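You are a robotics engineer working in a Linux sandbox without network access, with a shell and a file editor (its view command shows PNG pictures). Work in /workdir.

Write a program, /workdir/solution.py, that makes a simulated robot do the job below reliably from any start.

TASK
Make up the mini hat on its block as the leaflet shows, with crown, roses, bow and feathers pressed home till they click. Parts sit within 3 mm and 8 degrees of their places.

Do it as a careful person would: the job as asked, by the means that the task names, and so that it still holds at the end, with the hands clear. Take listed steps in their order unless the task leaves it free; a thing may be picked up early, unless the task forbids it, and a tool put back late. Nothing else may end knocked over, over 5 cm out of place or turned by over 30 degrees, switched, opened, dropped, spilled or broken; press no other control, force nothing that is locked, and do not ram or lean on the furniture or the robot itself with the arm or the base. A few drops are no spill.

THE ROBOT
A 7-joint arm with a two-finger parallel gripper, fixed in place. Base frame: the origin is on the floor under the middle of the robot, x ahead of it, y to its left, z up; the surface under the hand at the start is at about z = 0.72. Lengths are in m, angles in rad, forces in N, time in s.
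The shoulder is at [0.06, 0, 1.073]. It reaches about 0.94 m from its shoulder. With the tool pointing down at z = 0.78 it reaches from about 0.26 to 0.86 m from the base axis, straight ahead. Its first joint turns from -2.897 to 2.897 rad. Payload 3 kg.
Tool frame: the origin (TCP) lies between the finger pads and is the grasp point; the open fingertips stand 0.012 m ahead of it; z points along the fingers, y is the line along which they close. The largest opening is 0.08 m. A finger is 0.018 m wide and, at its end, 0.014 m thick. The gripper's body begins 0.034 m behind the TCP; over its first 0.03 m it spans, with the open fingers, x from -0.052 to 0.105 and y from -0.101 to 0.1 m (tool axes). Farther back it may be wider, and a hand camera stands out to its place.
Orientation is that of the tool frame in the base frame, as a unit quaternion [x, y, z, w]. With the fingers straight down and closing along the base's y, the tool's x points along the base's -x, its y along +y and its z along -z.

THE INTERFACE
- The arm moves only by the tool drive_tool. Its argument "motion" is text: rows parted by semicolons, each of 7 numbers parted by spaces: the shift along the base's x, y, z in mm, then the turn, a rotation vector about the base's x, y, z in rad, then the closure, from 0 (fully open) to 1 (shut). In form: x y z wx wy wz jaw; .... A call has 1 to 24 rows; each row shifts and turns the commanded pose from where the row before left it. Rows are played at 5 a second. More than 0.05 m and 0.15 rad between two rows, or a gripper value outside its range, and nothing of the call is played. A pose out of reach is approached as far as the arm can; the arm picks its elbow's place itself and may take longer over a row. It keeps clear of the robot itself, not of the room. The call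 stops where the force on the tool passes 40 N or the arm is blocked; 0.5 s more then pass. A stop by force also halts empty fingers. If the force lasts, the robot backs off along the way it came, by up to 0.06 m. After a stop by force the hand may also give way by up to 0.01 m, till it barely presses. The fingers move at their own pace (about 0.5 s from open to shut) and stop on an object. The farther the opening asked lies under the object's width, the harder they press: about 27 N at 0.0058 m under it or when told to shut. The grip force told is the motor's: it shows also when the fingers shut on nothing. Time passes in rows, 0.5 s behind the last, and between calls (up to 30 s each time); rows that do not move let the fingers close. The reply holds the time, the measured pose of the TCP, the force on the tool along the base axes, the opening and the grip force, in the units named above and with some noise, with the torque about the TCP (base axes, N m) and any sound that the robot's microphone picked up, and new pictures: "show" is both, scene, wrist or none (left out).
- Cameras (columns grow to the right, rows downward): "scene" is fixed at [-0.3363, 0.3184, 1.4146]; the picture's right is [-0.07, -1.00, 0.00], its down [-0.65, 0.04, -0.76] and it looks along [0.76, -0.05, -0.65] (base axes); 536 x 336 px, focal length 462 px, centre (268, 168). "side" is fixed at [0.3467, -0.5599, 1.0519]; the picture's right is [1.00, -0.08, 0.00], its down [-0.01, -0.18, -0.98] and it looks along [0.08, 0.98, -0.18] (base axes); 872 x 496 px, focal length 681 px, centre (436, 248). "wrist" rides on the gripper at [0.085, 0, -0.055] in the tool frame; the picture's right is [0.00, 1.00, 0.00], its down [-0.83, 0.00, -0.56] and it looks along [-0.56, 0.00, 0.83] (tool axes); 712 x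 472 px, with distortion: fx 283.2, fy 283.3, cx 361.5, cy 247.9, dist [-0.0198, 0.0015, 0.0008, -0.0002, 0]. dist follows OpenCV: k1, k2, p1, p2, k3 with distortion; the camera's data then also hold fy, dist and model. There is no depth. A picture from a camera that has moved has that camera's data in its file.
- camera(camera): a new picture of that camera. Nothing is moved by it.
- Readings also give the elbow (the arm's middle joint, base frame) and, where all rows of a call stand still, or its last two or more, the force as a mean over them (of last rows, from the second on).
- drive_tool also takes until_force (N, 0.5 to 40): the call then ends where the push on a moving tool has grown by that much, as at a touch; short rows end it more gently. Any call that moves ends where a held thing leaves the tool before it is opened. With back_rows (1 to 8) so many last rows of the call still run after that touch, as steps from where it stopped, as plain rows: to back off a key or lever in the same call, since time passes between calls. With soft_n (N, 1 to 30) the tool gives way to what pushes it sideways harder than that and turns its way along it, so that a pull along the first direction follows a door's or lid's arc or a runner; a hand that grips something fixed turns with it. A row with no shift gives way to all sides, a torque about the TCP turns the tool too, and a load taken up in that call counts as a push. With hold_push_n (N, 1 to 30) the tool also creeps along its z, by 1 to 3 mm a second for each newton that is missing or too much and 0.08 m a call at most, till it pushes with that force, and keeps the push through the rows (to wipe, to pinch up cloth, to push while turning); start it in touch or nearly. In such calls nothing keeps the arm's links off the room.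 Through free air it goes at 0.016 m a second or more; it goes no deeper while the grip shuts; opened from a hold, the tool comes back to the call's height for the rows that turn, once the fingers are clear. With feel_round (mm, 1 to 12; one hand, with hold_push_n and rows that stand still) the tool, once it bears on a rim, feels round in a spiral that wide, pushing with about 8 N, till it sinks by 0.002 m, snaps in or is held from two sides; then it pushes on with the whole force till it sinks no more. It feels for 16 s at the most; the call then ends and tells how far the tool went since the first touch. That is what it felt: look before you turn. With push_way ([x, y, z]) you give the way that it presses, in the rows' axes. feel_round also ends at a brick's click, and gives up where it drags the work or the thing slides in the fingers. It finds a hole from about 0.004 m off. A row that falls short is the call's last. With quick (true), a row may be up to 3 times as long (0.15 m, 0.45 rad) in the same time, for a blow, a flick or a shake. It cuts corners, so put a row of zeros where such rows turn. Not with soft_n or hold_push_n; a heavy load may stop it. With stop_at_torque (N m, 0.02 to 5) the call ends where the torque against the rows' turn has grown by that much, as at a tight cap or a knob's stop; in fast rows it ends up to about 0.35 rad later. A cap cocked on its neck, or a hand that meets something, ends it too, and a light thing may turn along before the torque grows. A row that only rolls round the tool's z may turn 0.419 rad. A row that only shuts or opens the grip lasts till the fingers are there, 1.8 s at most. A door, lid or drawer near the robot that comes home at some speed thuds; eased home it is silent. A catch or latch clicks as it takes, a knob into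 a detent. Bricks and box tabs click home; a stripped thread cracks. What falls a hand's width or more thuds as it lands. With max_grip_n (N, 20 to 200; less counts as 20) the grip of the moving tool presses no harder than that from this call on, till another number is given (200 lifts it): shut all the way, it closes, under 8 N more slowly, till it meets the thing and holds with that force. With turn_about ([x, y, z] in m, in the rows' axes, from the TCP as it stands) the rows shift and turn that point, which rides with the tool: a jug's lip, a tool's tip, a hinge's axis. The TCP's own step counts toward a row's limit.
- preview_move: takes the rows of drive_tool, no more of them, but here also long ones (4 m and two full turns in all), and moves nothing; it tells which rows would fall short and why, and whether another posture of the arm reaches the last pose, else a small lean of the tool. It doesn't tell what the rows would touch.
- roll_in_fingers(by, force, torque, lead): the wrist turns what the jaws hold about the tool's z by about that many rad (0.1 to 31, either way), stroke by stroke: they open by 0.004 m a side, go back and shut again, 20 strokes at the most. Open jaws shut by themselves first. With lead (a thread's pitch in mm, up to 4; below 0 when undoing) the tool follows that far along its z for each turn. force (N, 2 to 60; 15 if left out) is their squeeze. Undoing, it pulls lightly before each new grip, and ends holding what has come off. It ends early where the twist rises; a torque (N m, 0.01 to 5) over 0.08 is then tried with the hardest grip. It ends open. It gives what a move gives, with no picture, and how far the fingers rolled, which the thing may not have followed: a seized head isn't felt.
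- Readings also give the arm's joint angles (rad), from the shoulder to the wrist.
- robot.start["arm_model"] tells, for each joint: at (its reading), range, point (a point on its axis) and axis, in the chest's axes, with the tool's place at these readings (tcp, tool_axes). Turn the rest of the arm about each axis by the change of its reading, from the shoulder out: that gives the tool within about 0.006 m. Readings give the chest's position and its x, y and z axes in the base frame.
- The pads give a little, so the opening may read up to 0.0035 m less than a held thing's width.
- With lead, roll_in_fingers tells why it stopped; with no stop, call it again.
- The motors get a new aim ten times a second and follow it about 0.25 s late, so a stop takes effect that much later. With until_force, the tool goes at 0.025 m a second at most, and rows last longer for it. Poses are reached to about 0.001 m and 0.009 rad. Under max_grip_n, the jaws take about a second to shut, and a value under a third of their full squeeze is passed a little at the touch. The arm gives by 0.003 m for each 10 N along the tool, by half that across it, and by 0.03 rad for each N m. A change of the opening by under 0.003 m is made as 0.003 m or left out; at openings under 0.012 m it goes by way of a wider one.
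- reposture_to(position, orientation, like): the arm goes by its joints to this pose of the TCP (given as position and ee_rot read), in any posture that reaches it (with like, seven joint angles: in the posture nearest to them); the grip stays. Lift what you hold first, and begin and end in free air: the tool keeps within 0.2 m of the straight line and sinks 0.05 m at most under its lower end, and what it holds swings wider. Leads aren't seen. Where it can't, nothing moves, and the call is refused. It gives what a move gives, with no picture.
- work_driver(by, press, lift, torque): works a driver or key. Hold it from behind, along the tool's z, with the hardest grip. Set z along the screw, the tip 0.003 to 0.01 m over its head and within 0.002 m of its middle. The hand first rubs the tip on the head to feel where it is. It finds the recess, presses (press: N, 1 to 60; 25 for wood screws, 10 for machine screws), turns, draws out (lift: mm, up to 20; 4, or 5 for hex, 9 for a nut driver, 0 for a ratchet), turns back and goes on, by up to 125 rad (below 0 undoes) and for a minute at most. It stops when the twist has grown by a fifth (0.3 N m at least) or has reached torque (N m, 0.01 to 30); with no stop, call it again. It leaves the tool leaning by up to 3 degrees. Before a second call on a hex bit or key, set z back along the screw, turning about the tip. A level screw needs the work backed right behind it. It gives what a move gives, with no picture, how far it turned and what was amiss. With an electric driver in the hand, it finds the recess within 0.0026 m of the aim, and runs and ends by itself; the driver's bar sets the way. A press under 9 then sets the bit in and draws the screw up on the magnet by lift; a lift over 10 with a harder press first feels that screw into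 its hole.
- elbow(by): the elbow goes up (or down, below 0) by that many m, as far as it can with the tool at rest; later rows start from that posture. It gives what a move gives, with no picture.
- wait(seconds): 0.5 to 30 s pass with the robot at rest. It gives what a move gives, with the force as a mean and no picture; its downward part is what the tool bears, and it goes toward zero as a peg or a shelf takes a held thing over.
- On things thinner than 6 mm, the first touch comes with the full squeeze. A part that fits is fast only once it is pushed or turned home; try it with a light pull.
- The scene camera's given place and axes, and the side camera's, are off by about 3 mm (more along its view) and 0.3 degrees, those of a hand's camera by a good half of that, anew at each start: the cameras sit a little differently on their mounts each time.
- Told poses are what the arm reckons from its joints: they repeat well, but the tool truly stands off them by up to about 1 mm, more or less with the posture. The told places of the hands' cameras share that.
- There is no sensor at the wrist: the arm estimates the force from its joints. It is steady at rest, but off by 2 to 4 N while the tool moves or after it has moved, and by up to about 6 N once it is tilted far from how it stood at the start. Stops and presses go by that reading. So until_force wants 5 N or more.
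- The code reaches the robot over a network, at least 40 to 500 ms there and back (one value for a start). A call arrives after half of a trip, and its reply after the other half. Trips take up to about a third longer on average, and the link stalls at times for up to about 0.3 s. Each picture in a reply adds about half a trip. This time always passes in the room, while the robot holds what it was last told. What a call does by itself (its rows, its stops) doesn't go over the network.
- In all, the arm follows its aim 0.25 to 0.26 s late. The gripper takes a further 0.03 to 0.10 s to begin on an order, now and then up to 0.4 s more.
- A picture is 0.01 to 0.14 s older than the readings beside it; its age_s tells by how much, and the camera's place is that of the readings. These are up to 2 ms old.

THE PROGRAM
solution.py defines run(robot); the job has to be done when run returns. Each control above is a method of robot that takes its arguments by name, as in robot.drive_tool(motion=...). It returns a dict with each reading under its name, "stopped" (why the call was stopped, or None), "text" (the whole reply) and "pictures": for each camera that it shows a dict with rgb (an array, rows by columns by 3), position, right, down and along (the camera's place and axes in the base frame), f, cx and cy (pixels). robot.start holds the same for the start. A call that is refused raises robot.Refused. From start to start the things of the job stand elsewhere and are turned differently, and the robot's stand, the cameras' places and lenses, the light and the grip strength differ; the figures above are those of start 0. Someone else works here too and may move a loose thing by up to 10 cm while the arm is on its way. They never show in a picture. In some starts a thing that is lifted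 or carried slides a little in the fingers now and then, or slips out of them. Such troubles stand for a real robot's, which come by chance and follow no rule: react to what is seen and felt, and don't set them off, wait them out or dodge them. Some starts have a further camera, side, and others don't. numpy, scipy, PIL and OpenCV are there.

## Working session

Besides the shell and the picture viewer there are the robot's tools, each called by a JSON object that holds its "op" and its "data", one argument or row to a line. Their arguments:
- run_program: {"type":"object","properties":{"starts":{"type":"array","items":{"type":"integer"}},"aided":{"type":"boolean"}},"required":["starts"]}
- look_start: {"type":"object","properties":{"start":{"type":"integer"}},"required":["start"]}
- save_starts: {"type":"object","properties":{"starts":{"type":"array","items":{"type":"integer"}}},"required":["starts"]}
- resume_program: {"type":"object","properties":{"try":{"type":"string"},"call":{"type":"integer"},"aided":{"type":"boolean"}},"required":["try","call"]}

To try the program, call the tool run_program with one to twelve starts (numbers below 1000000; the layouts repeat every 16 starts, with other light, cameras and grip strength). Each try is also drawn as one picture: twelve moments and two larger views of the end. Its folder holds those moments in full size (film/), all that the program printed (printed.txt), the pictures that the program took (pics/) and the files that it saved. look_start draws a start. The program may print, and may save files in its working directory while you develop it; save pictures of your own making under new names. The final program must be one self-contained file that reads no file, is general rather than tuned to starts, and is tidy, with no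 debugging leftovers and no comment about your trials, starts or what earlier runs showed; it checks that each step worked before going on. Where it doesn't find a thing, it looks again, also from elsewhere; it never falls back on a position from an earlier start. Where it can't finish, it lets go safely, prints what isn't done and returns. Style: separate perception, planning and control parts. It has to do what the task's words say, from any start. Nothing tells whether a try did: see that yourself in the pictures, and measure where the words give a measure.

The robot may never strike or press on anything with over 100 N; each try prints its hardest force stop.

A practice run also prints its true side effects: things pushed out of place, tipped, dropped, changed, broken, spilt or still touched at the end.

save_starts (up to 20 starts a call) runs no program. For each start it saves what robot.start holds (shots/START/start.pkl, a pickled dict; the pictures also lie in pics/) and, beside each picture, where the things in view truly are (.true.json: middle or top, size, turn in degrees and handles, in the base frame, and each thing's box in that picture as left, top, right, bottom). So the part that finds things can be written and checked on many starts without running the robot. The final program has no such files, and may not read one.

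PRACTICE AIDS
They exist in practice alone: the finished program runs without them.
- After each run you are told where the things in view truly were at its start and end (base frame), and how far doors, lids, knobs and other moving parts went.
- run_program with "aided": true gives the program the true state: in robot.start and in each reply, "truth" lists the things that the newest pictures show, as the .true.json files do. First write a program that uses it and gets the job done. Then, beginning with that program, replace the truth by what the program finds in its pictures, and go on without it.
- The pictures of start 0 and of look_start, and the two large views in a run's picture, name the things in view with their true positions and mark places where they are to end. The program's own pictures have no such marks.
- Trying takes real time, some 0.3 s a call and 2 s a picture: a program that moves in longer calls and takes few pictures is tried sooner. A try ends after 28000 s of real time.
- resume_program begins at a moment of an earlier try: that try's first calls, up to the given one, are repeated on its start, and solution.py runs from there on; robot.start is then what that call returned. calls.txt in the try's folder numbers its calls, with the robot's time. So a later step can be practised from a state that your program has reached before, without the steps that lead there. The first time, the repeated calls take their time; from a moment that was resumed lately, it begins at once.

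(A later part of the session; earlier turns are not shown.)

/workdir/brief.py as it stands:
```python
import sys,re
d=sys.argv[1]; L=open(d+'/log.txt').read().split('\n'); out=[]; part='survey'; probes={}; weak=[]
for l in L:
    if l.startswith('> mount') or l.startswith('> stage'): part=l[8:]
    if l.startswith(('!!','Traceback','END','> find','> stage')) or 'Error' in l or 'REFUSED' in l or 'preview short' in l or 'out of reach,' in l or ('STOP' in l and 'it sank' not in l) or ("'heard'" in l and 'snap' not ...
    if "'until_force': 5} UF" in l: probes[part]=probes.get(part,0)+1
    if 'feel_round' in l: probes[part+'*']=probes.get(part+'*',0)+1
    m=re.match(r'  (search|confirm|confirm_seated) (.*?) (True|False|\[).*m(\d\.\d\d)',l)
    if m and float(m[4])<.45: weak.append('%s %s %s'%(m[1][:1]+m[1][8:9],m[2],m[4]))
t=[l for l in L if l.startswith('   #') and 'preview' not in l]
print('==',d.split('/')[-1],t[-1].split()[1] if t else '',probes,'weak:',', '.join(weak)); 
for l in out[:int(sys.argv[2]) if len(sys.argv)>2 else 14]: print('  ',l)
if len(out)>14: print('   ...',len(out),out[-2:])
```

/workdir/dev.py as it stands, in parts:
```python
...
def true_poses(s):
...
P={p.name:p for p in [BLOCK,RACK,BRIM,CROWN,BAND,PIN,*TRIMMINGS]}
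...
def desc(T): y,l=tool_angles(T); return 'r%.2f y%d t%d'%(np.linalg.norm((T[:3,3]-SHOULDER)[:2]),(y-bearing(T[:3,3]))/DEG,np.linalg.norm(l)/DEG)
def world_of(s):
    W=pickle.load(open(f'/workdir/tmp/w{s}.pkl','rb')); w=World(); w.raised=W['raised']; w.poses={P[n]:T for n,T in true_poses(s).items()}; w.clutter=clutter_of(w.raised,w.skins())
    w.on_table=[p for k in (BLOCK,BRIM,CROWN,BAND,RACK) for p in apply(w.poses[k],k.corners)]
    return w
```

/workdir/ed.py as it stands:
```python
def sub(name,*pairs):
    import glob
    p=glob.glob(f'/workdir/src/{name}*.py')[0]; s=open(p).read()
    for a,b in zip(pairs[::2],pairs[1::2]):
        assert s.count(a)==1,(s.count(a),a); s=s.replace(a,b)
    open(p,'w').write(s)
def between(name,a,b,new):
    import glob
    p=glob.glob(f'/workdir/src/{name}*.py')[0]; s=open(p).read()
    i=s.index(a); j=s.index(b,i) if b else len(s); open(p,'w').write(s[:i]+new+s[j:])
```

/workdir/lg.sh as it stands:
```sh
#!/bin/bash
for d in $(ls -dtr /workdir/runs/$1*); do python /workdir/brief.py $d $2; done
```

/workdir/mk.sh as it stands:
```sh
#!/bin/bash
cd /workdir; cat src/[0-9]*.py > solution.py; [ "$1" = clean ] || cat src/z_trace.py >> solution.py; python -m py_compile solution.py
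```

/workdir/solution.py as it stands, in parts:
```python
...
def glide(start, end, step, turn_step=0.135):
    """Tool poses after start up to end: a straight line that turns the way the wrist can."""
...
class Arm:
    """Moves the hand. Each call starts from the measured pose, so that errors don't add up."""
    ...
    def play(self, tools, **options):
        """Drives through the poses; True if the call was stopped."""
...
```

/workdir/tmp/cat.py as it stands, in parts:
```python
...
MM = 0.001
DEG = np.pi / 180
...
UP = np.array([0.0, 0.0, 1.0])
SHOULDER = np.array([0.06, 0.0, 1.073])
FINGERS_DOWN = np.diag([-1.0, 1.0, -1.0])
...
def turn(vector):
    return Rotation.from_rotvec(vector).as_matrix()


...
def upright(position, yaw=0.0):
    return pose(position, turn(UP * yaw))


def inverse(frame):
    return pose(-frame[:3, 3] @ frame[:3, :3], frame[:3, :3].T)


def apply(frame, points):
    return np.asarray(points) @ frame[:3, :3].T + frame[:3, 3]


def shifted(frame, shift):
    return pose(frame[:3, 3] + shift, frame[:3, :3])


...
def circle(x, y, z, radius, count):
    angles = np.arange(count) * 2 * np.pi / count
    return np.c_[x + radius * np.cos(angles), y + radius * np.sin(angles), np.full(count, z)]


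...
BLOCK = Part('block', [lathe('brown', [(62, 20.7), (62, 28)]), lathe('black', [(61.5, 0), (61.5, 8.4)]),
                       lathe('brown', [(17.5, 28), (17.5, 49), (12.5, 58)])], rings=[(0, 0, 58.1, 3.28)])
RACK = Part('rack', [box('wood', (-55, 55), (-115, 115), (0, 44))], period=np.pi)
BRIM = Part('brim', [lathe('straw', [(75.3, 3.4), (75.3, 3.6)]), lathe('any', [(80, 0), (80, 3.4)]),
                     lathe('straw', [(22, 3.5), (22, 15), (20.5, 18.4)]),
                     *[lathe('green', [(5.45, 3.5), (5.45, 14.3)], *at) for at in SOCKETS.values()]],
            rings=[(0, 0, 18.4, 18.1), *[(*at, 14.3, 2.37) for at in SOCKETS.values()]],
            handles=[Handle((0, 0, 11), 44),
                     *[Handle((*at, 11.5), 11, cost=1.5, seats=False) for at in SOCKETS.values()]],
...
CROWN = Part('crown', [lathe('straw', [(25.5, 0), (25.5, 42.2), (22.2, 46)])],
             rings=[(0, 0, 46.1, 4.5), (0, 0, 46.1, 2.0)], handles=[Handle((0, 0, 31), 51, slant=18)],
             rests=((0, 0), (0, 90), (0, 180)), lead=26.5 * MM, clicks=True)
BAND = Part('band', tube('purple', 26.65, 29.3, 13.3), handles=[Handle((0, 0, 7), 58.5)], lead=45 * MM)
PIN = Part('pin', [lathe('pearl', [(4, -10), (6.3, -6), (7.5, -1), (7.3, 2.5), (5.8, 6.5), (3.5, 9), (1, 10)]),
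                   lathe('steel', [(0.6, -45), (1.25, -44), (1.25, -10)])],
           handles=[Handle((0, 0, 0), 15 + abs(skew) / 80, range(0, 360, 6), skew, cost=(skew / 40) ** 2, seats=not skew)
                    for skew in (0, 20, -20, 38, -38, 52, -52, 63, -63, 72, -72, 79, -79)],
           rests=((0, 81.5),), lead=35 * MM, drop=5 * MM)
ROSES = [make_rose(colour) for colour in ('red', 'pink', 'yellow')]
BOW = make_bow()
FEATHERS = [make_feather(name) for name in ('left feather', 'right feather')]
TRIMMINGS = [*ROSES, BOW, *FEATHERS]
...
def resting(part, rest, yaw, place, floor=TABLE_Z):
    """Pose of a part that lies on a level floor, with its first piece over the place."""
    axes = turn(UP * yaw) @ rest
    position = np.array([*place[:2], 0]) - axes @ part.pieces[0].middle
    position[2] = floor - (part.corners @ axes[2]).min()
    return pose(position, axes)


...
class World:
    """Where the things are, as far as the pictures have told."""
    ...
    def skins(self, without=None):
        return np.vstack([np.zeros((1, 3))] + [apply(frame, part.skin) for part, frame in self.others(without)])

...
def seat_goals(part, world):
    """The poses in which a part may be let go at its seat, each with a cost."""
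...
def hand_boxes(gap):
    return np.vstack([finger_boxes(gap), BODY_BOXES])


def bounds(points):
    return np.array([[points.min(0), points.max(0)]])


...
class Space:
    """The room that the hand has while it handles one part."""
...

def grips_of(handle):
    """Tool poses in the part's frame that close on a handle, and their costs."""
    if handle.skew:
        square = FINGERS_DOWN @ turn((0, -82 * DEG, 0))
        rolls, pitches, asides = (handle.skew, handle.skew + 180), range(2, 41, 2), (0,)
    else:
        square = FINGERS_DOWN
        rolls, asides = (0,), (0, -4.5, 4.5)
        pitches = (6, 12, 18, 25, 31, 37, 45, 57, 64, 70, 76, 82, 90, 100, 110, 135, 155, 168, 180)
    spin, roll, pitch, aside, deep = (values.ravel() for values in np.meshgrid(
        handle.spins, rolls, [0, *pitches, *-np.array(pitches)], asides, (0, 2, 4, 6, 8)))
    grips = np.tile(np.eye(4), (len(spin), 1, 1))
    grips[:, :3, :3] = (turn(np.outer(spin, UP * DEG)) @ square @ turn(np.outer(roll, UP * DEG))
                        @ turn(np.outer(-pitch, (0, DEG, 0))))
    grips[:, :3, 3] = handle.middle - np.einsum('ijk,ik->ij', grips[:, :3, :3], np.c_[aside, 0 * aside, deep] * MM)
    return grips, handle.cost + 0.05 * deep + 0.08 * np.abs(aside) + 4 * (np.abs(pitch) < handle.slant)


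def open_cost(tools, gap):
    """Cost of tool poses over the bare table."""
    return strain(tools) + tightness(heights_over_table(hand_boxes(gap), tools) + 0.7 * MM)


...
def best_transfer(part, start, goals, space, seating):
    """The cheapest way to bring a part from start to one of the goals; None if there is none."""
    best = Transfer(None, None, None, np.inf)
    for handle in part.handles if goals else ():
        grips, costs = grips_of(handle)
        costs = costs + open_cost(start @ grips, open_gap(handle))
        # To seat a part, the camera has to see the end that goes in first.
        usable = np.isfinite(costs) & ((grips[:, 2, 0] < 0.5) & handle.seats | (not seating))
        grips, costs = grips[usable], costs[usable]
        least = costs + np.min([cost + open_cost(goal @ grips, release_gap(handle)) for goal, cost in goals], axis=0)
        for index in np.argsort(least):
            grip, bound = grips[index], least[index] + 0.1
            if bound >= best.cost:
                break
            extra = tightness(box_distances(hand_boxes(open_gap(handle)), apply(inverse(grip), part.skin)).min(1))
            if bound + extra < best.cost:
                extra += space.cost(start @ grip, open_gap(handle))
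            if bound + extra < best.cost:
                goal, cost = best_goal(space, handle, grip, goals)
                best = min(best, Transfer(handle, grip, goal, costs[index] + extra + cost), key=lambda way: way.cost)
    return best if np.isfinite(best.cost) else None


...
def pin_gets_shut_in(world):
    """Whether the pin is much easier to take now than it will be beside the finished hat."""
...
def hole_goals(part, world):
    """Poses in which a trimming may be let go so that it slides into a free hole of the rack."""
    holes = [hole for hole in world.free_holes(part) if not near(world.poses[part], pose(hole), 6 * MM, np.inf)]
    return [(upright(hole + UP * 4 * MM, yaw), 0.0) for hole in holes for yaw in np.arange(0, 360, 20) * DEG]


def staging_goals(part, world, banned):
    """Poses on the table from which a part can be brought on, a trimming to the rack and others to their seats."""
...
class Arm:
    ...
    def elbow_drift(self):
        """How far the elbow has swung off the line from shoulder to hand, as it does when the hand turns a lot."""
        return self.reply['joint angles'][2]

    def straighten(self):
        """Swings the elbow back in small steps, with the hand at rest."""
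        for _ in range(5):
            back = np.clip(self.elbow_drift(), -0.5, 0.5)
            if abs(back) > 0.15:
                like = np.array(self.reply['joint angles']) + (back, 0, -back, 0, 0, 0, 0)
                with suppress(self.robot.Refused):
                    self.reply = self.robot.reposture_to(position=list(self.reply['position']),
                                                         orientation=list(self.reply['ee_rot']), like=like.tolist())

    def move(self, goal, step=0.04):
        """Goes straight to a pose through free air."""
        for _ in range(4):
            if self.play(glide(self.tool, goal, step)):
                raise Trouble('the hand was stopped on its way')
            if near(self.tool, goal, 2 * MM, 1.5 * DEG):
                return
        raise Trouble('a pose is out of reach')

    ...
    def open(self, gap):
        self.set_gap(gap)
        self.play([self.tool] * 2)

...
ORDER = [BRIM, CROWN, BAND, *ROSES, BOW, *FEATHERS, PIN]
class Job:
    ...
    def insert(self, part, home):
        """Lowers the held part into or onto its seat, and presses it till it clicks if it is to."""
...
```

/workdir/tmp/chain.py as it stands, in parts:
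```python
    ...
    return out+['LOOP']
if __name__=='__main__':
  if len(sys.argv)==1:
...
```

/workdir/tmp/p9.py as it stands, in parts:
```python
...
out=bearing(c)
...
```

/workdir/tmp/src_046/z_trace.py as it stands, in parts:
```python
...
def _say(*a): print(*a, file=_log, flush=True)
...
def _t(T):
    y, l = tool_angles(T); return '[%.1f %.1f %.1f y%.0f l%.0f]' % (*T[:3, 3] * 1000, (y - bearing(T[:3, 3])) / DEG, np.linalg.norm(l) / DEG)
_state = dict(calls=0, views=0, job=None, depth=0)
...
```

View /workdir/tmp/a.png

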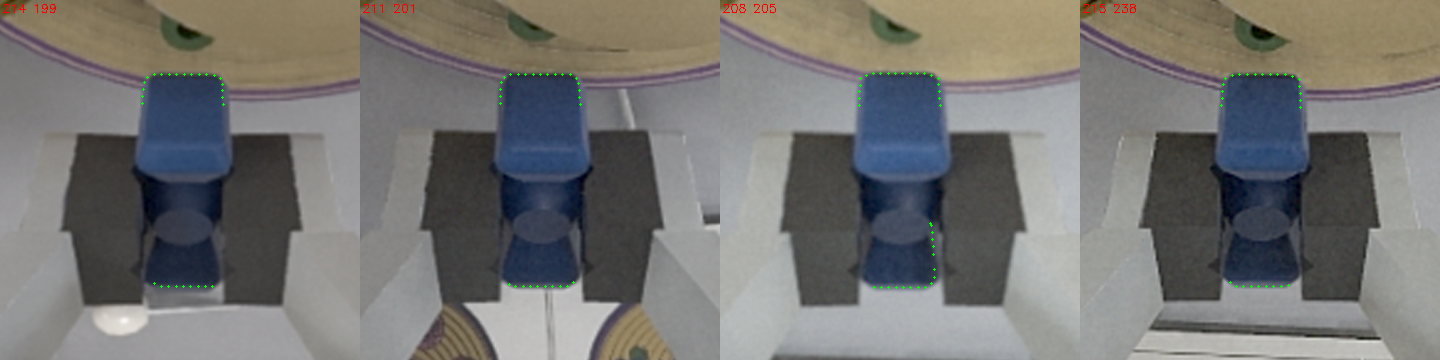

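{"op": "run_program", "data": {
  "starts": [220,221,222,223,233,236]
}}

```text
start 220: the program ran to its end; ended at 549 s after 349 calls; force stops 0; side effects: none; picture: runs/049_start220/film.png
truly, at the start (base frame, m): hat block middle [0.468, 0.465, 0.749], turned -92.0 degrees; straw hat brim middle [0.556, 0.719, 0.729], turned -7.0 degrees; hat band middle [0.635, 0.473, 0.726], turned -19.0 degrees; pearl hatpin middle [0.64, 0.316, 0.725], turned 160.0 degrees; straw hat crown middle [0.375, 0.61, 0.743], turned 63.0 degrees; hat feather middle [0.573, 0.2, 0.799], turned -108.0 degrees; hat rose middle [0.385, 0.204, 0.769], turned -108.0 degrees; hat rose middle [0.461, 0.243, 0.769], turned -108.0 degrees; hat rose middle [0.403, 0.262, 0.769], turned -108.0 degrees; hat bow middle [0.442, 0.186, 0.768], turned -108.0 degrees; hat feather middle [0.555, 0.143, 0.799], turned -108.0 degrees
truly, at the end (base frame, m): hat block middle [0.468, 0.465, 0.749], turned -92.0 degrees; straw hat brim middle [0.467, 0.465, 0.757], turned 19.0 degrees; hat band middle [0.468, 0.465, 0.759], turned -15.0 degrees; pearl hatpin middle [0.467, 0.466, 0.79], turned -129.0 degrees; straw hat crown middle [0.467, 0.465, 0.775], turned -38.0 degrees; hat feather middle [0.505, 0.51, 0.798], turned 19.0 degrees; hat rose middle [0.424, 0.436, 0.767], turned 19.0 degrees; hat rose middle [0.462, 0.414, 0.767], turned 19.0 degrees; hat rose middle [0.504, 0.428, 0.767], turned 19.0 degrees; hat bow middle [0.519, 0.469, 0.766], turned -163.0 degrees; hat feather middle [0.424, 0.482, 0.798], turned 20.0 degrees; trimmings block middle [0.48, 0.205, 0.742], turned -108.0 degrees; mini hat leaflet middle [0.793, 0.377, 0.853], turned -92.0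 degrees; little balloon middle [0.475, 0.86, 0.763], turned -90.0 degrees
pin: it slipped out of the fingers
The hat is made up.

start 221: the program ran to its end; ended at 518 s after 314 calls; force stops 0; side effects: none; picture: runs/049_start221/film.png
truly, at the start (base frame, m): hat block middle [0.529, 0.336, 0.749], turned 113.0 degrees; straw hat brim middle [0.273, 0.527, 0.729], turned 136.0 degrees; hat band middle [0.393, 0.62, 0.726], turned -99.0 degrees; pearl hatpin middle [0.799, 0.259, 0.725], turned -156.0 degrees; straw hat crown middle [0.646, 0.394, 0.743], turned 141.0 degrees; hat feather middle [0.709, 0.277, 0.799], turned -39.0 degrees; hat rose middle [0.636, 0.104, 0.769], turned -39.0 degrees; hat rose middle [0.628, 0.188, 0.769], turned -39.0 degrees; hat rose middle [0.59, 0.141, 0.769], turned -39.0 degrees; hat bow middle [0.674, 0.15, 0.768], turned -39.0 degrees; hat feather middle [0.756, 0.239, 0.799], turned -39.0 degrees; trimmings block middle [0.67, 0.192, 0.742], turned -39.0 degrees
truly, at the end (base frame, m): hat block middle [0.529, 0.336, 0.749], turned 113.0 degrees; straw hat brim middle [0.529, 0.335, 0.757], turned 21.0 degrees; hat band middle [0.528, 0.335, 0.759], turned -138.0 degrees; pearl hatpin middle [0.529, 0.336, 0.79], turned -158.0 degrees; straw hat crown middle [0.529, 0.335, 0.775], turned -153.0 degrees; hat feather middle [0.565, 0.38, 0.798], turned 20.0 degrees; hat rose middle [0.486, 0.305, 0.767], turned 20.0 degrees; hat rose middle [0.525, 0.283, 0.767], turned 21.0 degrees; hat rose middle [0.566, 0.299, 0.767], turned 20.0 degrees; hat bow middle [0.581, 0.34, 0.766], turned -164.0 degrees; hat feather middle [0.485, 0.351, 0.798], turned 21.0 degrees; trimmings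 block middle [0.67, 0.193, 0.742], turned -39.0 degrees; mini hat leaflet middle [0.685, 0.572, 0.853], turned -45.0 degrees
The hat is made up.

start 222: the program ran to its end; ended at 492 s after 322 calls; force stops 0; side effects: none; picture: runs/049_start222/film.png
truly, at the start (base frame, m): hat block middle [0.582, 0.368, 0.749], turned -116.0 degrees; straw hat brim middle [0.355, 0.467, 0.729], turned -43.0 degrees; hat band middle [0.522, 0.527, 0.726], turned 48.0 degrees; pearl hatpin middle [0.816, 0.162, 0.725], turned 176.0 degrees; straw hat crown middle [0.732, 0.395, 0.743], turned 149.0 degrees; hat feather middle [0.745, 0.253, 0.799], turned -48.0 degrees; hat rose middle [0.647, 0.093, 0.769], turned -48.0 degrees; hat rose middle [0.651, 0.178, 0.769], turned -48.0 degrees; hat rose middle [0.607, 0.138, 0.769], turned -48.0 degrees; hat bow middle [0.692, 0.134, 0.768], turned -48.0 degrees; hat feather middle [0.785, 0.209, 0.799], turned -48.0 degrees; little balloon middle [0.18, 0.619, 0.763], turned -45.0 degrees; brass pole middle [0.136, 0.663, 0.788], turned -45.0 degrees; little balloon middle [0.223, 0.661, 0.763], turned -45.0 degrees; brass pole middle [0.179, 0.705, 0.788], turned -45.0 degrees; little balloon middle [0.265, 0.704, 0.763], turned -45.0 degrees
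truly, at the end (base frame, m): hat block middle [0.582, 0.368, 0.749], turned -116.0 degrees; straw hat brim middle [0.581, 0.367, 0.757], turned 5.0 degrees; hat band middle [0.581, 0.367, 0.759], turned -22.0 degrees; pearl hatpin middle [0.581, 0.367, 0.79], turned -174.0 degrees; straw hat crown middle [0.581, 0.367, 0.775], turned 124.0 degrees; hat feather middle [0.628, 0.401, 0.798], turned 4.0 degrees; hat rose middle [0.532, 0.35, 0.767], turned 5.0 degrees; hat rose middle [0.563, 0.318, 0.767], turned 5.0 degrees; hat rose middle [0.607, 0.322, 0.767], turned 5.0 degrees; hat bow middle [0.632, 0.358, 0.766], turned -175.0 degrees; hat feather middle [0.543, 0.394, 0.798], turned 4.0 degrees; mini hat leaflet middle [0.756, 0.572, 0.853], turned -45.0 degrees; trimmings block middle [0.694, 0.176, 0.742], turned -48.0 degrees
The hat is made up.

start 223: the program ran to its end; ended at 621 s after 349 calls; force stops 0; side effects: none; picture: runs/049_start223/film.png
truly, at the start (base frame, m): hat block middle [0.39, 0.35, 0.749], turned 140.0 degrees; straw hat brim middle [0.202, 0.482, 0.729], turned -122.0 degrees; hat band middle [0.22, 0.705, 0.726], turned -167.0 degrees; pearl hatpin middle [0.545, 0.435, 0.725], turned -122.0 degrees; straw hat crown middle [0.337, 0.591, 0.743], turned -47.0 degrees; hat feather middle [0.575, 0.305, 0.799], turned -59.0 degrees; hat rose middle [0.448, 0.167, 0.769], turned -59.0 degrees; hat rose middle [0.469, 0.249, 0.769], turned -59.0 degrees; hat rose middle [0.418, 0.218, 0.769], turned -59.0 degrees; hat bow middle [0.5, 0.198, 0.768], turned -59.0 degrees; hat feather middle [0.606, 0.253, 0.799], turned -59.0 degrees; trimmings block middle [0.51, 0.239, 0.742], turned -59.0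 degrees; mini hat leaflet middle [0.601, 0.589, 0.853], turned -43.0 degrees
truly, at the end (base frame, m): hat block middle [0.39, 0.35, 0.749], turned 140.0 degrees; straw hat brim middle [0.39, 0.349, 0.757], turned 62.0 degrees; hat band middle [0.39, 0.349, 0.759], turned 137.0 degrees; pearl hatpin middle [0.39, 0.35, 0.79], turned -73.0 degrees; straw hat crown middle [0.39, 0.349, 0.775], turned -16.0 degrees; hat feather middle [0.347, 0.332, 0.798], turned 61.0 degrees; hat rose middle [0.378, 0.299, 0.767], turned 62.0 degrees; hat rose middle [0.421, 0.308, 0.767], turned 62.0 degrees; hat rose middle [0.442, 0.346, 0.767], turned 62.0 degrees; hat bow middle [0.426, 0.387, 0.766], turned -119.0 degrees; hat feather middle [0.387, 0.407, 0.798], turned 62.0 degrees; trimmings block middle [0.51, 0.239, 0.742], turned -59.0 degrees; mini hat leaflet middle [0.601, 0.589, 0.853], turned -43.0 degrees
band: it slipped out of the fingers
The hat is made up.

start 233: the program ran to its end; ended at 541 s after 324 calls; force stops 0; side effects: none; picture: runs/049_start233/film.png
truly, at the start (base frame, m): hat block middle [0.089, 0.654, 0.749], turned -180.0 degrees; straw hat brim middle [-0.104, 0.616, 0.729], turned -28.0 degrees; hat band middle [0.102, 0.529, 0.726], turned 131.0 degrees; pearl hatpin middle [0.337, 0.795, 0.725], turned 66.0 degrees; straw hat crown middle [0.206, 0.559, 0.743], turned 66.0 degrees; hat feather middle [0.297, 0.697, 0.799], turned 13.0 degrees; hat rose middle [0.389, 0.534, 0.769], turned 13.0 degrees; hat rose middle [0.317, 0.579, 0.769], turned 13.0 degrees; hat rose middle [0.331, 0.52, 0.769], turned 13.0 degrees; hat bow middle [0.376, 0.592, 0.768], turned 13.0 degrees; hat feather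 middle [0.355, 0.711, 0.799], turned 13.0 degrees; trimmings block middle [0.34, 0.615, 0.742], turned 13.0 degrees
truly, at the end (base frame, m): hat block middle [0.089, 0.654, 0.749], turned -180.0 degrees; straw hat brim middle [0.09, 0.653, 0.757], turned 43.0 degrees; hat band middle [0.09, 0.653, 0.759], turned 83.0 degrees; pearl hatpin middle [0.09, 0.653, 0.79], turned -103.0 degrees; straw hat crown middle [0.09, 0.653, 0.775], turned 153.0 degrees; hat feather middle [0.044, 0.651, 0.798], turned 43.0 degrees; hat rose middle [0.062, 0.609, 0.767], turned 43.0 degrees; hat rose middle [0.106, 0.604, 0.767], turned 42.0 degrees; hat rose middle [0.138, 0.634, 0.767], turned 42.0 degrees; hat bow middle [0.136, 0.678, 0.766], turned 42.0 degrees; hat feather middle [0.106, 0.709, 0.798], turned 43.0 degrees; mini hat leaflet middle [0.144, 0.938, 0.853], turned 3.0 degrees; trimmings block middle [0.34, 0.616, 0.742], turned 13.0 degrees
The hat is made up.

start 236: the program ran to its end; ended at 604 s after 336 calls; force stops 0; side effects: none; picture: runs/049_start236/film.png
truly, at the start (base frame, m): hat block middle [0.468, 0.465, 0.749], turned -92.0 degrees; straw hat brim middle [0.556, 0.719, 0.729], turned -8.0 degrees; hat band middle [0.636, 0.472, 0.726], turned -19.0 degrees; pearl hatpin middle [0.64, 0.316, 0.725], turned 160.0 degrees; straw hat crown middle [0.375, 0.61, 0.743], turned 63.0 degrees; hat feather middle [0.573, 0.2, 0.799], turned -108.0 degrees; hat rose middle [0.385, 0.204, 0.769], turned -108.0 degrees; hat rose middle [0.461, 0.243, 0.769], turned -108.0 degrees; hat rose middle [0.404, 0.261, 0.769], turned -108.0 degrees; hat bow middle [0.442, 0.186, 0.768], turned -108.0 degrees; hat feather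 middle [0.555, 0.143, 0.799], turned -108.0 degrees; trimmings block middle [0.48, 0.206, 0.742], turned -108.0 degrees
truly, at the end (base frame, m): hat block middle [0.468, 0.465, 0.749], turned -92.0 degrees; straw hat brim middle [0.469, 0.465, 0.757], turned 34.0 degrees; hat band middle [0.468, 0.465, 0.759], turned 0.0 degrees; pearl hatpin middle [0.469, 0.465, 0.79], turned -115.0 degrees; straw hat crown middle [0.469, 0.465, 0.775], turned 22.0 degrees; hat feather middle [0.494, 0.517, 0.798], turned 34.0 degrees; hat rose middle [0.434, 0.426, 0.767], turned 33.0 degrees; hat rose middle [0.476, 0.414, 0.767], turned 34.0 degrees; hat rose middle [0.513, 0.438, 0.767], turned 34.0 degrees; hat bow middle [0.518, 0.482, 0.766], turned -147.0 degrees; hat feather middle [0.423, 0.47, 0.798], turned 33.0 degrees; trimmings block middle [0.48, 0.206, 0.742], turned -108.0 degrees; mini hat leaflet middle [0.794, 0.377, 0.853], turned -92.0 degrees; little balloon middle [0.475, 0.86, 0.763], turned -90.0 degrees
The hat is made up.
```

```bash
cd /workdir && ./lg.sh 049 9
```

```text
== 049_start222 492s {'right feather': 3} weak: c left feather 0.42, cs right feather 0.43, cs pin 0.16
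   > stage pin
   !! The hat is made up.
   END cpu 80s views 67 calls 322
== 049_start233 541s {'pink rose': 1, 'bow': 1} weak: cs right feather 0.41, cs pin 0.40
   REFUSED reposture_to it found no way there; nothing moved
   REFUSED reposture_to it found no way there; nothing moved
   REFUSED reposture_to it found no way there; nothing moved
   REFUSED reposture_to it found no way there; nothing moved
   REFUSED reposture_to it found no way there; nothing moved
   REFUSED reposture_to it found no way there; nothing moved
   REFUSED reposture_to it found no way there; nothing moved
   REFUSED reposture_to it found no way there; nothing moved
   REFUSED reposture_to it found no way there; nothing moved
== 049_start221 518s {} weak: s pin 0.44, cs pin 0.37
   > stage pin
   !! The hat is made up.
   END cpu 99s views 64 calls 314
== 049_start220 549s {'yellow rose': 1, 'left feather': 1, 'right feather': 2} weak: c left feather 0.37, cs right feather 0.38
   > stage brim
   > stage pin
   #314 488s [381.9 648.3 760.2 y67 l0] g0.0 q0.05   STOP stopped in row 7: the held thing left the tool; the commanded pose is now the measured one
   !! pin: it slipped out of the fingers
   > find pin
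   !! The hat is made up.
   END cpu 91s views 67 calls 349
== 049_start223 621s {} weak: c brim 0.07, cs left feather 0.44, c pin 0.30
   > find brim
   #136 242s [272.7 596.3 848.4 y31 l0] g0.0 q-0.02   STOP stopped in row 5: the held thing left the tool; the commanded pose is now the measured one {'heard': 'thud'}
   !! band: it slipped out of the fingers
   > find band
   > stage pin
   > find pin
   !! The hat is made up.
   END cpu 88s views 73 calls 349
== 049_start236 604s {'yellow rose': 2} weak: c left feather 0.35, cs right feather 0.38
   > stage brim
   > stage pin
   !! The hat is made up.
   END cpu 101s views 67 calls 336
```

```bash
cd /workdir && grep -c REFUSED runs/049_start233/log.txt; grep -n -B3 -A7 -m1 REFUSED runs/049_start233/log.txt | cut -c1-150; grep -n -B9 -A2 "left the tool" runs/049_start220/log.txt | cut -c1-170; grep "^> \|!!" runs/049_start233/log.txt | tail -14 | tr '\n' ' '
```

```text
10
22-   #26 28s [-171.1 386.3 1060.0 y0 l0] F [1.5, 1.4, -1.6] g80.0 q-0.68  {'show': 'wrist'}  
23-> withdraw
24-   #27 29s [-171.1 386.3 1060.0 y0 l0] F [1.4, 1.4, -1.5] g80.0 q-0.68    
25:   REFUSED reposture_to it found no way there; nothing moved
26-   REFUSED reposture_to it found no way there; nothing moved
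27-   REFUSED reposture_to it found no way there; nothing moved
28-   REFUSED reposture_to it found no way there; nothing moved
29-   REFUSED reposture_to it found no way there; nothing moved
30-   #34 32s [-206.2 446.1 1059.5 y-0 l28] F [0.2, 2.1, 1.4] g80.0 q-0.68    
31-   #35 33s [-206.9 445.8 1059.6 y-0 l28] F [-0.3, 1.4, 1.1] g80.0 q-0.68  {'show': 'wrist'}  
32-> withdraw
424-   #307 476s [646.9 333.9 739.4 y-13 l0] F [-0.2, -1.4, 0.5] g33.6 q-0.30  {'until_force': 7}  
425-   #308 478s [646.5 333.0 735.8 y-12 l1] F [0.1, -0.5, 1.2] g33.6 q-0.30  {'until_force': 7}  
426-   #309 479s [646.5 333.0 735.8 y-12 l1] F [0.1, -0.5, 1.2] g14.8 q-0.30    
427-   #310 480s [646.4 332.2 765.6 y-13 l0] F [0.0, -0.8, 0.0] g14.8 q-0.34    
428-   #311 480s [646.8 332.2 765.6 y-13 l0] F [-0.2, -0.8, 0.2] g14.8 q-0.34  {'show': 'wrist'}  
429-  held pin m0.27(s0.31 c0.74 n104) d[ 0.  -0.1 18.7] r[ 0.  0. -0.]; m0.31(s0.34 c0.83 n86) d[ 0.1 -0.   2.2] r[-0.9 -7.6  2.9]; 
430-> set_down
431-   #312 482s [646.3 331.5 885.3 y-13 l0] F [-1.0, -1.7, 0.2] g14.8 q-0.40    
432-   #313 486s [383.4 648.6 885.9 y67 l1] F [-0.1, -1.3, 0.0] g14.8 q0.04    
433:   #314 488s [381.9 648.3 760.2 y67 l0] F [-0.7, -0.6, 0.7] g0.0 q0.05   STOP stopped in row 7: the held thing left the tool; the commanded pose is now the measured o
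434-!! pin: it slipped out of the fingers
435-> release
> line_up right feather > insert right feather > release > mount pin > stage pin > take pin > set_down > release > take pin > line_up pin > insert pin > release > withdraw !! The hat is made up. 
```

```bash
cd /workdir && python - <<'E'
from ed import *
between('60','        for _ in range(5):\n            back','    def move(self','''        with suppress(self.robot.Refused):
            for _ in range(5):
                back = np.clip(self.elbow_drift(), -0.5, 0.5)
                if abs(back) > 0.15:
                    like = np.array(self.reply['joint angles']) + (back, 0, -back, 0, 0, 0, 0)
                    self.reply = self.robot.reposture_to(position=list(self.reply['position']),
                                                         orientation=list(self.reply['ee_rot']), like=like.tolist())

''')
E
./mk.sh; for r in runs/02[0-9]_* runs/03[359]_* runs/04[3789]_*; do [ -f $r/log.txt ] && grep -q DROP $r/log.txt || { [ -f $r/log.txt ] && awk -v r=$r '/^> /{st=$2} /left the tool/{l=$3" "$4" "$5} /slipped out|has slid/{print r, st, $0, l}' $r/log.txt; }; done; ls -d runs/02[0-9]_* runs/03[359]_* runs/04[3789]_* | wc -l
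```

```text
runs/021_start0 take !! bow: it slipped out of the fingers [603.0 147.5 811.1
runs/039_start64 line_up !! band: it slipped out of the fingers [174.8 574.4 836.3
runs/047_start213 line_up !! crown: it slipped out of the fingers [248.9 596.1 843.8
runs/048_start216 take !! pin: it slipped out of the fingers [332.6 497.3 767.5
runs/049_start220 set_down !! pin: it slipped out of the fingers [381.9 648.3 760.2
runs/049_start223 line_up !! band: it slipped out of the fingers [272.7 596.3 848.4
71
```

```bash
cd /workdir && cat > tmp/rmax.py <<'E'
import sys; sys.path.insert(0,'/workdir')
from dev import *
for n in ('block','brim','crown','band','pin','red rose','right feather','left feather'):
    print(n,sorted(round(float(np.linalg.norm((true_poses(s)[n][:3,3]-SHOULDER)[:2])),2) for s in range(16) if n in true_poses(s)))
def ok(part,r,yaw,z=None):
    w=World(); T=resting(part,part.rests[0],yaw,(0.06+r,0)) if z is None else upright((.06+r,0,z),yaw); w.poses[part]=T
    return best_transfer(part,T,[(shifted(T,(-.3,0,0)),0)],Space(w,part),False)
for part,yaws,z in ((BAND,[0],None),(CROWN,[0],None),(BRIM,[0,90,180],None),(PIN,[0,45,90,180],None),(ROSES[0],[0],.764),(BOW,[0,90],.764),(FEATHERS[0],[0,90],.764)):
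    for yaw in yaws:
        lo,hi=.75,.98
        for k in range(7):
            r=(lo+hi)/2
            t=ok(part,r,yaw*DEG,z)
            if t: lo=r; bt=t; 
            else: hi=r
        T=resting(part,part.rests[0],yaw*DEG,(0.06+lo,0)) if z is None else upright((.06+lo,0,z),yaw*DEG)
        print(part.name,yaw,round(lo,3),desc(T@bt.grip),flush=True)
E
time python tmp/rmax.py
```

```text
block [0.38, 0.4, 0.4, 0.47, 0.48, 0.48, 0.48, 0.5, 0.51, 0.53, 0.54, 0.56, 0.58, 0.62, 0.64, 0.65]
brim [0.41, 0.43, 0.45, 0.49, 0.5, 0.53, 0.54, 0.54, 0.55, 0.55, 0.56, 0.57, 0.58, 0.62, 0.64, 0.87]
crown [0.39, 0.4, 0.41, 0.52, 0.55, 0.57, 0.58, 0.58, 0.6, 0.63, 0.65, 0.69, 0.69, 0.71, 0.72, 0.78]
band [0.4, 0.5, 0.53, 0.6, 0.6, 0.64, 0.66, 0.7, 0.7, 0.7, 0.72, 0.72, 0.74, 0.75, 0.77, 0.81]
pin [0.35, 0.41, 0.43, 0.43, 0.47, 0.51, 0.61, 0.61, 0.63, 0.64, 0.65, 0.67, 0.73, 0.78, 0.78, 0.84]
red rose [0.38, 0.39, 0.42, 0.43, 0.46, 0.47, 0.5, 0.51, 0.51, 0.51, 0.54, 0.54, 0.59, 0.59, 0.63, 0.63]
right feather [0.52, 0.57, 0.6, 0.61, 0.62, 0.63, 0.65, 0.67, 0.67, 0.68, 0.68, 0.69, 0.73, 0.73, 0.75, 0.77]
left feather [0.55, 0.57, 0.6, 0.6, 0.61, 0.62, 0.62, 0.63, 0.64, 0.65, 0.66, 0.68, 0.69, 0.7, 0.73, 0.73]
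band 0 0.91 r0.88 y180 t45
crown 0 0.896 r0.89 y180 t45
brim 0 0.933 r0.88 y165 t45
brim 90 0.912 r0.88 y162 t45
brim 180 0.933 r0.88 y164 t45
pin 0 0.883 r0.88 y180 t53
pin 45 0.858 r0.85 y7 t22
pin 90 0.851 r0.85 y-11 t19
pin 180 0.881 r0.88 y180 t44
red rose 0 0.903 r0.89 y0 t45
bow 0 0.903 r0.89 y0 t45
bow 90 0.905 r0.89 y0 t45
left feather 0 0.912 r0.91 y0 t45
left feather 90 0.905 r0.89 y0 t45
real	0m18.736s
user	0m16.569s
sys	0m2.270s
```

```bash
cd /workdir && python - <<'E'
from ed import *
between('50','def grips_of(handle):','def open_cost(','''def grips_of(handle):
    """Tool poses in the part's frame that close on a handle, and their costs."""
    if handle.skew:
        square, rolls, pitches = FINGERS_DOWN @ turn((0, -82 * DEG, 0)), (handle.skew, handle.skew + 180), range(2, 47, 2)
    else:
        square, rolls = FINGERS_DOWN, (0,)
        pitches = (6, 12, 18, 25, 31, 37, 45, 57, 64, 70, 76, 82, 90, 100, 110, 135, 155, 168, 180)
    spin, roll, pitch, aside, deep = (values.ravel() for values in np.meshgrid(
        handle.spins, rolls, [0, *pitches, *-np.array(pitches)], (0, -4.5, 4.5), (0, 2, 4, 6, 8)))
    grips = np.tile(np.eye(4), (len(spin), 1, 1))
    grips[:, :3, :3] = (turn(np.outer(spin, UP * DEG)) @ square @ turn(np.outer(roll, UP * DEG))
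                        @ turn(np.outer(-pitch, (0, DEG, 0))))
    grips[:, :3, 3] = handle.middle - np.einsum('ijk,ik->ij', grips[:, :3, :3], np.c_[aside, 0 * aside, deep] * MM)
    return grips, handle.cost + 0.05 * deep + 0.08 * np.abs(aside) + 4 * (np.abs(pitch) < handle.slant)


''')
sub('50',"""    for handle in part.handles if goals else ():
""","""    for handle in [handle for handle in part.handles if goals and (handle.seats or not seating)]:
""","((grips[:, 2, 0] < 0.5) & handle.seats | (not seating))","((grips[:, 2, 0] < 0.5) | (not seating))")
E
sed -i 's/^for part,yaws,z in .*/for part,yaws,z in ((PIN,[0,20,45,70,90,135,180],None),):/; /^for n in/,+1d' tmp/rmax.py; time python tmp/rmax.py
```

```text
pin 0 0.883 r0.88 y159 t46
pin 20 0.885 r0.88 y179 t46
pin 45 0.883 r0.88 y186 t42
pin 70 0.883 r0.88 y186 t44
pin 90 0.883 r0.88 y168 t45
pin 135 0.881 r0.88 y172 t43
pin 180 0.881 r0.88 y180 t44
real	1m28.874s
user	1m16.257s
sys	0m12.780s
```

```bash
cd /workdir && cat > tmp/lay.py <<'E'
import sys; sys.path.insert(0,'/workdir')
from dev import *
import matplotlib; matplotlib.use('Agg'); import matplotlib.pyplot as plt
LF={0:(.579,.536,-45),1:(.559,.621,-45),2:(.478,.653,-45),3:(.596,.532,-45),4:(.571,.596,-45),5:(.18,.789,0),6:(.843,.04,-90),7:(.647,.603,-45),8:(.615,.575,-45),9:(.144,.938,0),10:(.425,.688,-45),11:(.65,.607,-45),12:(.793,.377,-90),13:(.685,.572,-45),14:(.756,.572,-45),15:(.601,.589,-45)}
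def frame(s): x,y,a=LF[s]; return upright((x,y,0),a*DEG)
if __name__=='__main__':
  fig,ax=plt.subplots(figsize=(11,8)); col=dict(block='brown',brim='y',crown='orange',band='m',pin='k',rack='g')
  for s in range(16):
    F=inverse(frame(s)); w=world_of(s); out=[]
    for n,c in col.items():
        p=apply(F@w.poses[P[n]],P[n].corners)[:,:2]; h=p[ConvexHull(p).vertices]; ax.plot(*np.vstack([h,h[:1]]).T,c=c,lw=.8)
        if n!='rack':
            me=apply(w.poses[P[n]],P[n].skin)[:,:2]; out.append('%s %d/%d'%(n,1000*cKDTree(w.skins(P[n])[1:,:2]).query(me)[0].min(),1000*cKDTree(w.clutter[:,:2]).query(me)[0].min()))
    c=apply(F,w.clutter); ax.plot(c[::6,0],c[::6,1],',',c='gray'); ax.text(*apply(F,SHOULDER)[:2],str(s),color='r'); print(s,*out)
  ax.set_aspect('equal'); ax.set_xlim(-.8,.7); ax.set_ylim(-1,.3); fig.tight_layout(); fig.savefig('/workdir/tmp/a.png',dpi=90)
E
python tmp/lay.py
```

```text
Traceback (most recent call last):
  File "/workdir/tmp/lay.py", line 3, in <module>
    import matplotlib; matplotlib.use('Agg'); import matplotlib.pyplot as plt
    ^^^^^^^^^^^^^^^^^
ModuleNotFoundError: No module named 'matplotlib'
```

```bash
cd /workdir && python - <<'E'
s=open('tmp/lay.py').read()
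s=s.replace("import matplotlib; matplotlib.use('Agg'); import matplotlib.pyplot as plt\n","")
s=s[:s.index("if __name__")]+'''if __name__=='__main__':
  im=np.full((800,1000,3),255,np.uint8); col=dict(block=(30,60,120),brim=(0,200,200),crown=(0,120,255),band=(200,0,200),pin=(0,0,0),rack=(0,160,0))
  px=lambda p: np.c_[560+p[:,0]*680,170-p[:,1]*680].astype(np.int32)
  for s in range(16):
    F=inverse(frame(s)); w=world_of(s); out=[]
    for q in px(apply(F,w.clutter)[::6]): cv2.circle(im,tuple(map(int,q)),0,(170,170,170))
    for n,c in col.items():
        cv2.polylines(im,[cv2.convexHull(px(apply(F@w.poses[P[n]],P[n].corners)))],True,c,1)
        if n!='rack':
            me=apply(w.poses[P[n]],P[n].skin)[:,:2]; out.append('%s %d/%d'%(n,1000*cKDTree(w.skins(P[n])[1:,:2]).query(me)[0].min(),1000*cKDTree(w.clutter[:,:2]).query(me)[0].min()))
    cv2.putText(im,str(s),tuple(map(int,px(apply(F,SHOULDER)[None])[0])),0,.5,(0,0,255)); print(s,*out)
  cv2.imwrite('/workdir/tmp/a.png',im)
'''
open('tmp/lay.py','w').write(s)
E
python tmp/lay.py
```

```text
0 block 66/218 brim 82/178 crown 61/66 band 82/76 pin 93/20
1 block 79/74 brim 92/118 crown 45/277 band 121/38 pin 45/261
2 block 60/91 brim 36/51 crown 32/277 band 36/241 pin 32/317
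3 block 41/127 brim 80/101 crown 65/130 band 65/243 pin 41/32
4 block 58/101 brim 65/123 crown 58/277 band 65/66 pin 38/191
5 block 65/106 brim 79/187 crown 55/25 band 79/66 pin 69/171
6 block 69/231 brim 101/64 crown 55/95 band 55/63 pin 67/70
7 block 38/150 brim 82/70 crown 91/24 band 143/43 pin 38/253
8 block 47/165 brim 62/158 crown 62/107 band 137/71 pin 65/348
9 block 34/121 brim 54/96 crown 53/260 band 34/280 pin 42/48
10 block 31/183 brim 50/189 crown 36/92 band 50/80 pin 51/27
11 block 75/198 brim 75/156 crown 81/72 band 118/30 pin 53/30
12 block 76/174 brim 105/41 crown 84/211 band 76/40 pin 72/48
13 block 43/114 brim 42/74 crown 43/32 band 42/51 pin 16/67
14 block 65/93 brim 68/124 crown 65/26 band 68/44 pin 15/166
15 block 39/165 brim 68/165 crown 68/62 band 108/67 pin 75/56
```

View /workdir/tmp/a.png

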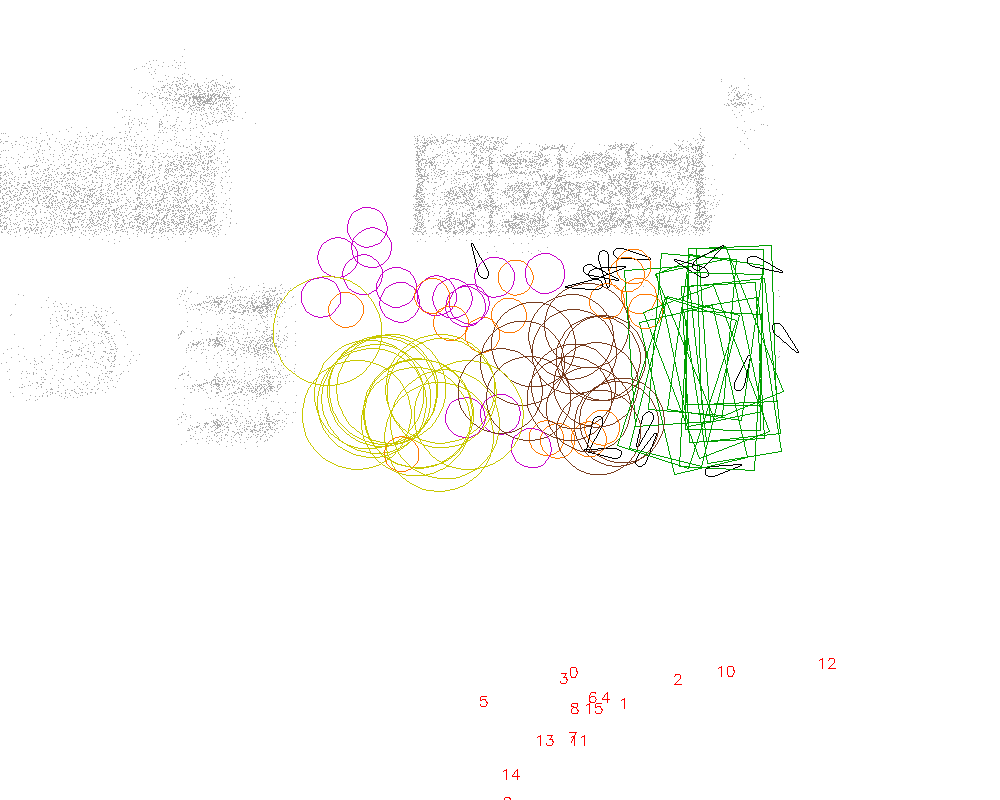

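```bash
cd /workdir && cat > tmp/syn.py <<'E'
import sys; sys.path.insert(0,'/workdir'); sys.path.insert(0,'/workdir/tmp')
from lay import *
def make(seed):
    rng=np.random.default_rng(seed)
    while True:
        i,j=rng.integers(16,size=2); w=world_of(i); M=frame(j)@upright((*rng.normal(0,.025,2),0))@inverse(frame(i))
        w.poses={p:M@T for p,T in w.poses.items()}; w.clutter=apply(M,w.clutter); F=M@frame(i)
        for p in (BAND,CROWN,PIN): del w.poses[p]
        for p,clear,xs in ((CROWN,.03,(-.34,.14)),(BAND,.03,(-.36,.0)),(PIN,.015,(-.15,.35))):
            for k in range(500):
                T=resting(p,p.rests[0],rng.uniform(0,6.3),apply(F,(rng.uniform(*xs),rng.uniform(-.44,-.1),0))); me=apply(T,p.skin)[:,:2]
                if cKDTree(w.skins()[:,:2]).query(me)[0].min()>clear and cKDTree(w.clutter[:,:2]).query(me)[0].min()>.02: break
            w.poses[p]=T
        r=[np.linalg.norm((T[:3,3]-SHOULDER)[:2]) for T in w.poses.values()]
        if max(r)<.874 and min(r)>.33: break
    w.on_table=[q for k in (BLOCK,BRIM,CROWN,BAND,RACK) for q in apply(w.poses[k],k.corners)]
    return w,(i,j)
def sim(w,log):
    def route(part,t,sp):
        g=w.poses[part]@t.grip; boxes=np.vstack([hand_boxes(t.handle.width)]+[bounds(apply(inverse(t.grip),pc.corners)) for pc in part.pieces])
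        try: sp.route(shifted(g,UP*.03),shifted(t.goal@t.grip,UP*max(.025,part.lead+.016)),boxes)
        except Trouble: log.append('NOROUTE '+part.name)
    def step(part,only_stage=False):
        lee=0; n=0
        while lee<.016 and n<6:
            sp=Space(w,part,(),lee)
            t=None if only_stage else best_transfer(part,w.poses[part],seat_goals(part,w),sp,True)
            if t:
                route(part,t,sp); w.poses[part]=shifted(t.goal,-UP*part.drop); w.seated.append(part)
                if t.cost>7 or lee: log.append('%s c%.0f lee%.0f'%(part.name,t.cost,lee*1e3))
                return True
            t=best_transfer(part,w.poses[part],hole_goals(part,w),sp,False) or best_transfer(part,w.poses[part],staging_goals(part,w,()),sp,False)
            if t:
                route(part,t,sp); n+=1; log.append('stage %s%s%s'%(part.name,' skew%d'%t.handle.skew if t.handle.skew else '',' lee%.0f'%(lee*1e3) if lee else '')); w.poses[part]=shifted(t.goal,-UP*.004*(part in TRIMMINGS))
                if only_stage: return True
            else: lee+=.0025
        log.append('FAIL '+part.name+' r%.2f n%d'%(np.linalg.norm((w.poses[part][:3,3]-SHOULDER)[:2]),n)); return False
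    if pin_gets_shut_in(w): log.append('early'); step(PIN,True)
    return all(step(p) for p in ORDER)
if __name__=='__main__':
    for seed in range(int(sys.argv[1]),int(sys.argv[2])):
        t0=time.time(); w,ij=make(seed); log=[]; ok=sim(w,log); print(seed,*ij,'ok' if ok else 'BAD','%.0fs'%(time.time()-t0),'; '.join(log),flush=True)
E
export OMP_NUM_THREADS=1 OPENBLAS_NUM_THREADS=1; (timeout 560 python tmp/syn.py 0 100 > tmp/syn_a.txt 2>&1 &); timeout 560 python tmp/syn.py 100 200 > tmp/syn_b.txt 2>&1; cat tmp/syn_a.txt tmp/syn_b.txt | cut -c1-150
```

```text
0 13 10 ok 25s stage pin skew20
1 7 8 ok 19s early; stage pin
2 13 4 ok 41s stage pin skew72
3 12 1 ok 15s stage pin
4 11 15 ok 18s stage pin skew-38
5 10 12 ok 15s stage band; stage pin
6 7 8 ok 17s stage pin
7 15 10 ok 13s 
8 11 5 ok 23s stage pin skew20
9 6 13 ok 16s stage pin
10 12 15 ok 26s early; stage pin skew20
11 2 2 ok 13s 
12 9 4 ok 11s 
13 14 13 ok 20s stage pin skew20
14 2 13 ok 14s pin c9 lee0
15 14 11 ok 23s stage pin skew38
16 14 6 ok 17s stage pin skew20
17 11 13 ok 15s stage pin skew20
18 14 6 ok 15s early; stage pin skew-20
19 9 6 ok 16s stage pin skew20
20 14 4 ok 15s stage pin
21 4 12 ok 17s stage pin
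22 12 5 ok 10s 
23 0 11 ok 13s stage pin skew-20
24 6 5 ok 16s stage pin skew20
25 8 2 ok 34s stage pin skew63
26 13 7 ok 37s stage pin skew52
27 0 11 ok 9s 
28 10 13 ok 9s 
29 14 0 ok 14s early; stage pin
100 12 13 ok 18s stage pin skew20
101 4 15 ok 12s 
102 7 2 ok 23s stage pin skew38
103 8 5 ok 14s stage pin
104 11 13 ok 23s stage pin skew-38
105 4 10 ok 16s stage pin
106 8 15 ok 31s early; stage pin skew20
107 1 10 ok 17s stage band; stage pin
108 0 13 ok 12s stage band
109 8 8 ok 10s 
110 9 14 ok 15s stage pin skew20
111 7 2 ok 21s stage band; stage pin skew-20
112 3 1 ok 21s stage pin skew-20
113 4 1 ok 20s stage pin
114 2 11 ok 19s stage pin skew20
115 10 11 ok 34s early; stage pin skew38
116 3 2 ok 15s stage pin skew-20
117 2 14 ok 9s 
118 6 14 ok 18s stage pin skew-38
119 6 15 ok 10s 
120 5 13 ok 13s stage pin skew20
121 4 10 ok 17s stage band; stage pin
122 13 13 ok 20s stage pin skew-38
123 0 10 ok 35s stage pin skew-63
124 10 4 ok 15s stage pin
125 7 13 ok 17s early; stage pin
126 4 0 ok 16s stage pin
127 8 0 ok 55s early; stage pin skew-63
128 14 1 ok 10s pin c9 lee0
```

```bash
cd /workdir && cat > src/t_inject2.py <<'E'

_state['cap'] = 1900
_move, _plan = Arm.move, {}
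def _dropping_move(arm, goal, step=0.04):
    j = _state['job']; part = j.held
    if 'rng' not in _plan and BLOCK in j.world.poses:
        rng = _plan['rng'] = np.random.default_rng(int(abs(j.world.poses[BLOCK][0, 3]) * 1e7))
        _plan['victims'] = {FEATHERS[rng.integers(2)], [*ROSES, BOW][rng.integers(4)]}
    if part in _plan.get('victims', ()) and arm.holds and np.linalg.norm((goal - arm.tool)[:2, 3]) > 0.05:
        _plan['victims'].remove(part)
        way = glide(arm.tool, goal, 0.01); f = _plan['rng'].uniform(0, 1)
        with suppress(Trouble): _move(arm, way[int(f * len(way))], step)
        _say('!! DROP', part.name, 'at %.2f' % f, _t(arm.tool))
        arm.robot.drive_tool(motion=';'.join(['0 0 0 0 0 0 %.3f' % max(0, 1 - (arm.gap + 0.008) / 0.08)] * 3))
        arm.play([arm.tool] * 4)
    return _move(arm, goal, step)
Arm.move = _dropping_move
E
cat src/[0-9]*.py src/z_trace.py src/t_inject2.py > solution.py && python -m py_compile solution.py
```

```text
(no output)
```

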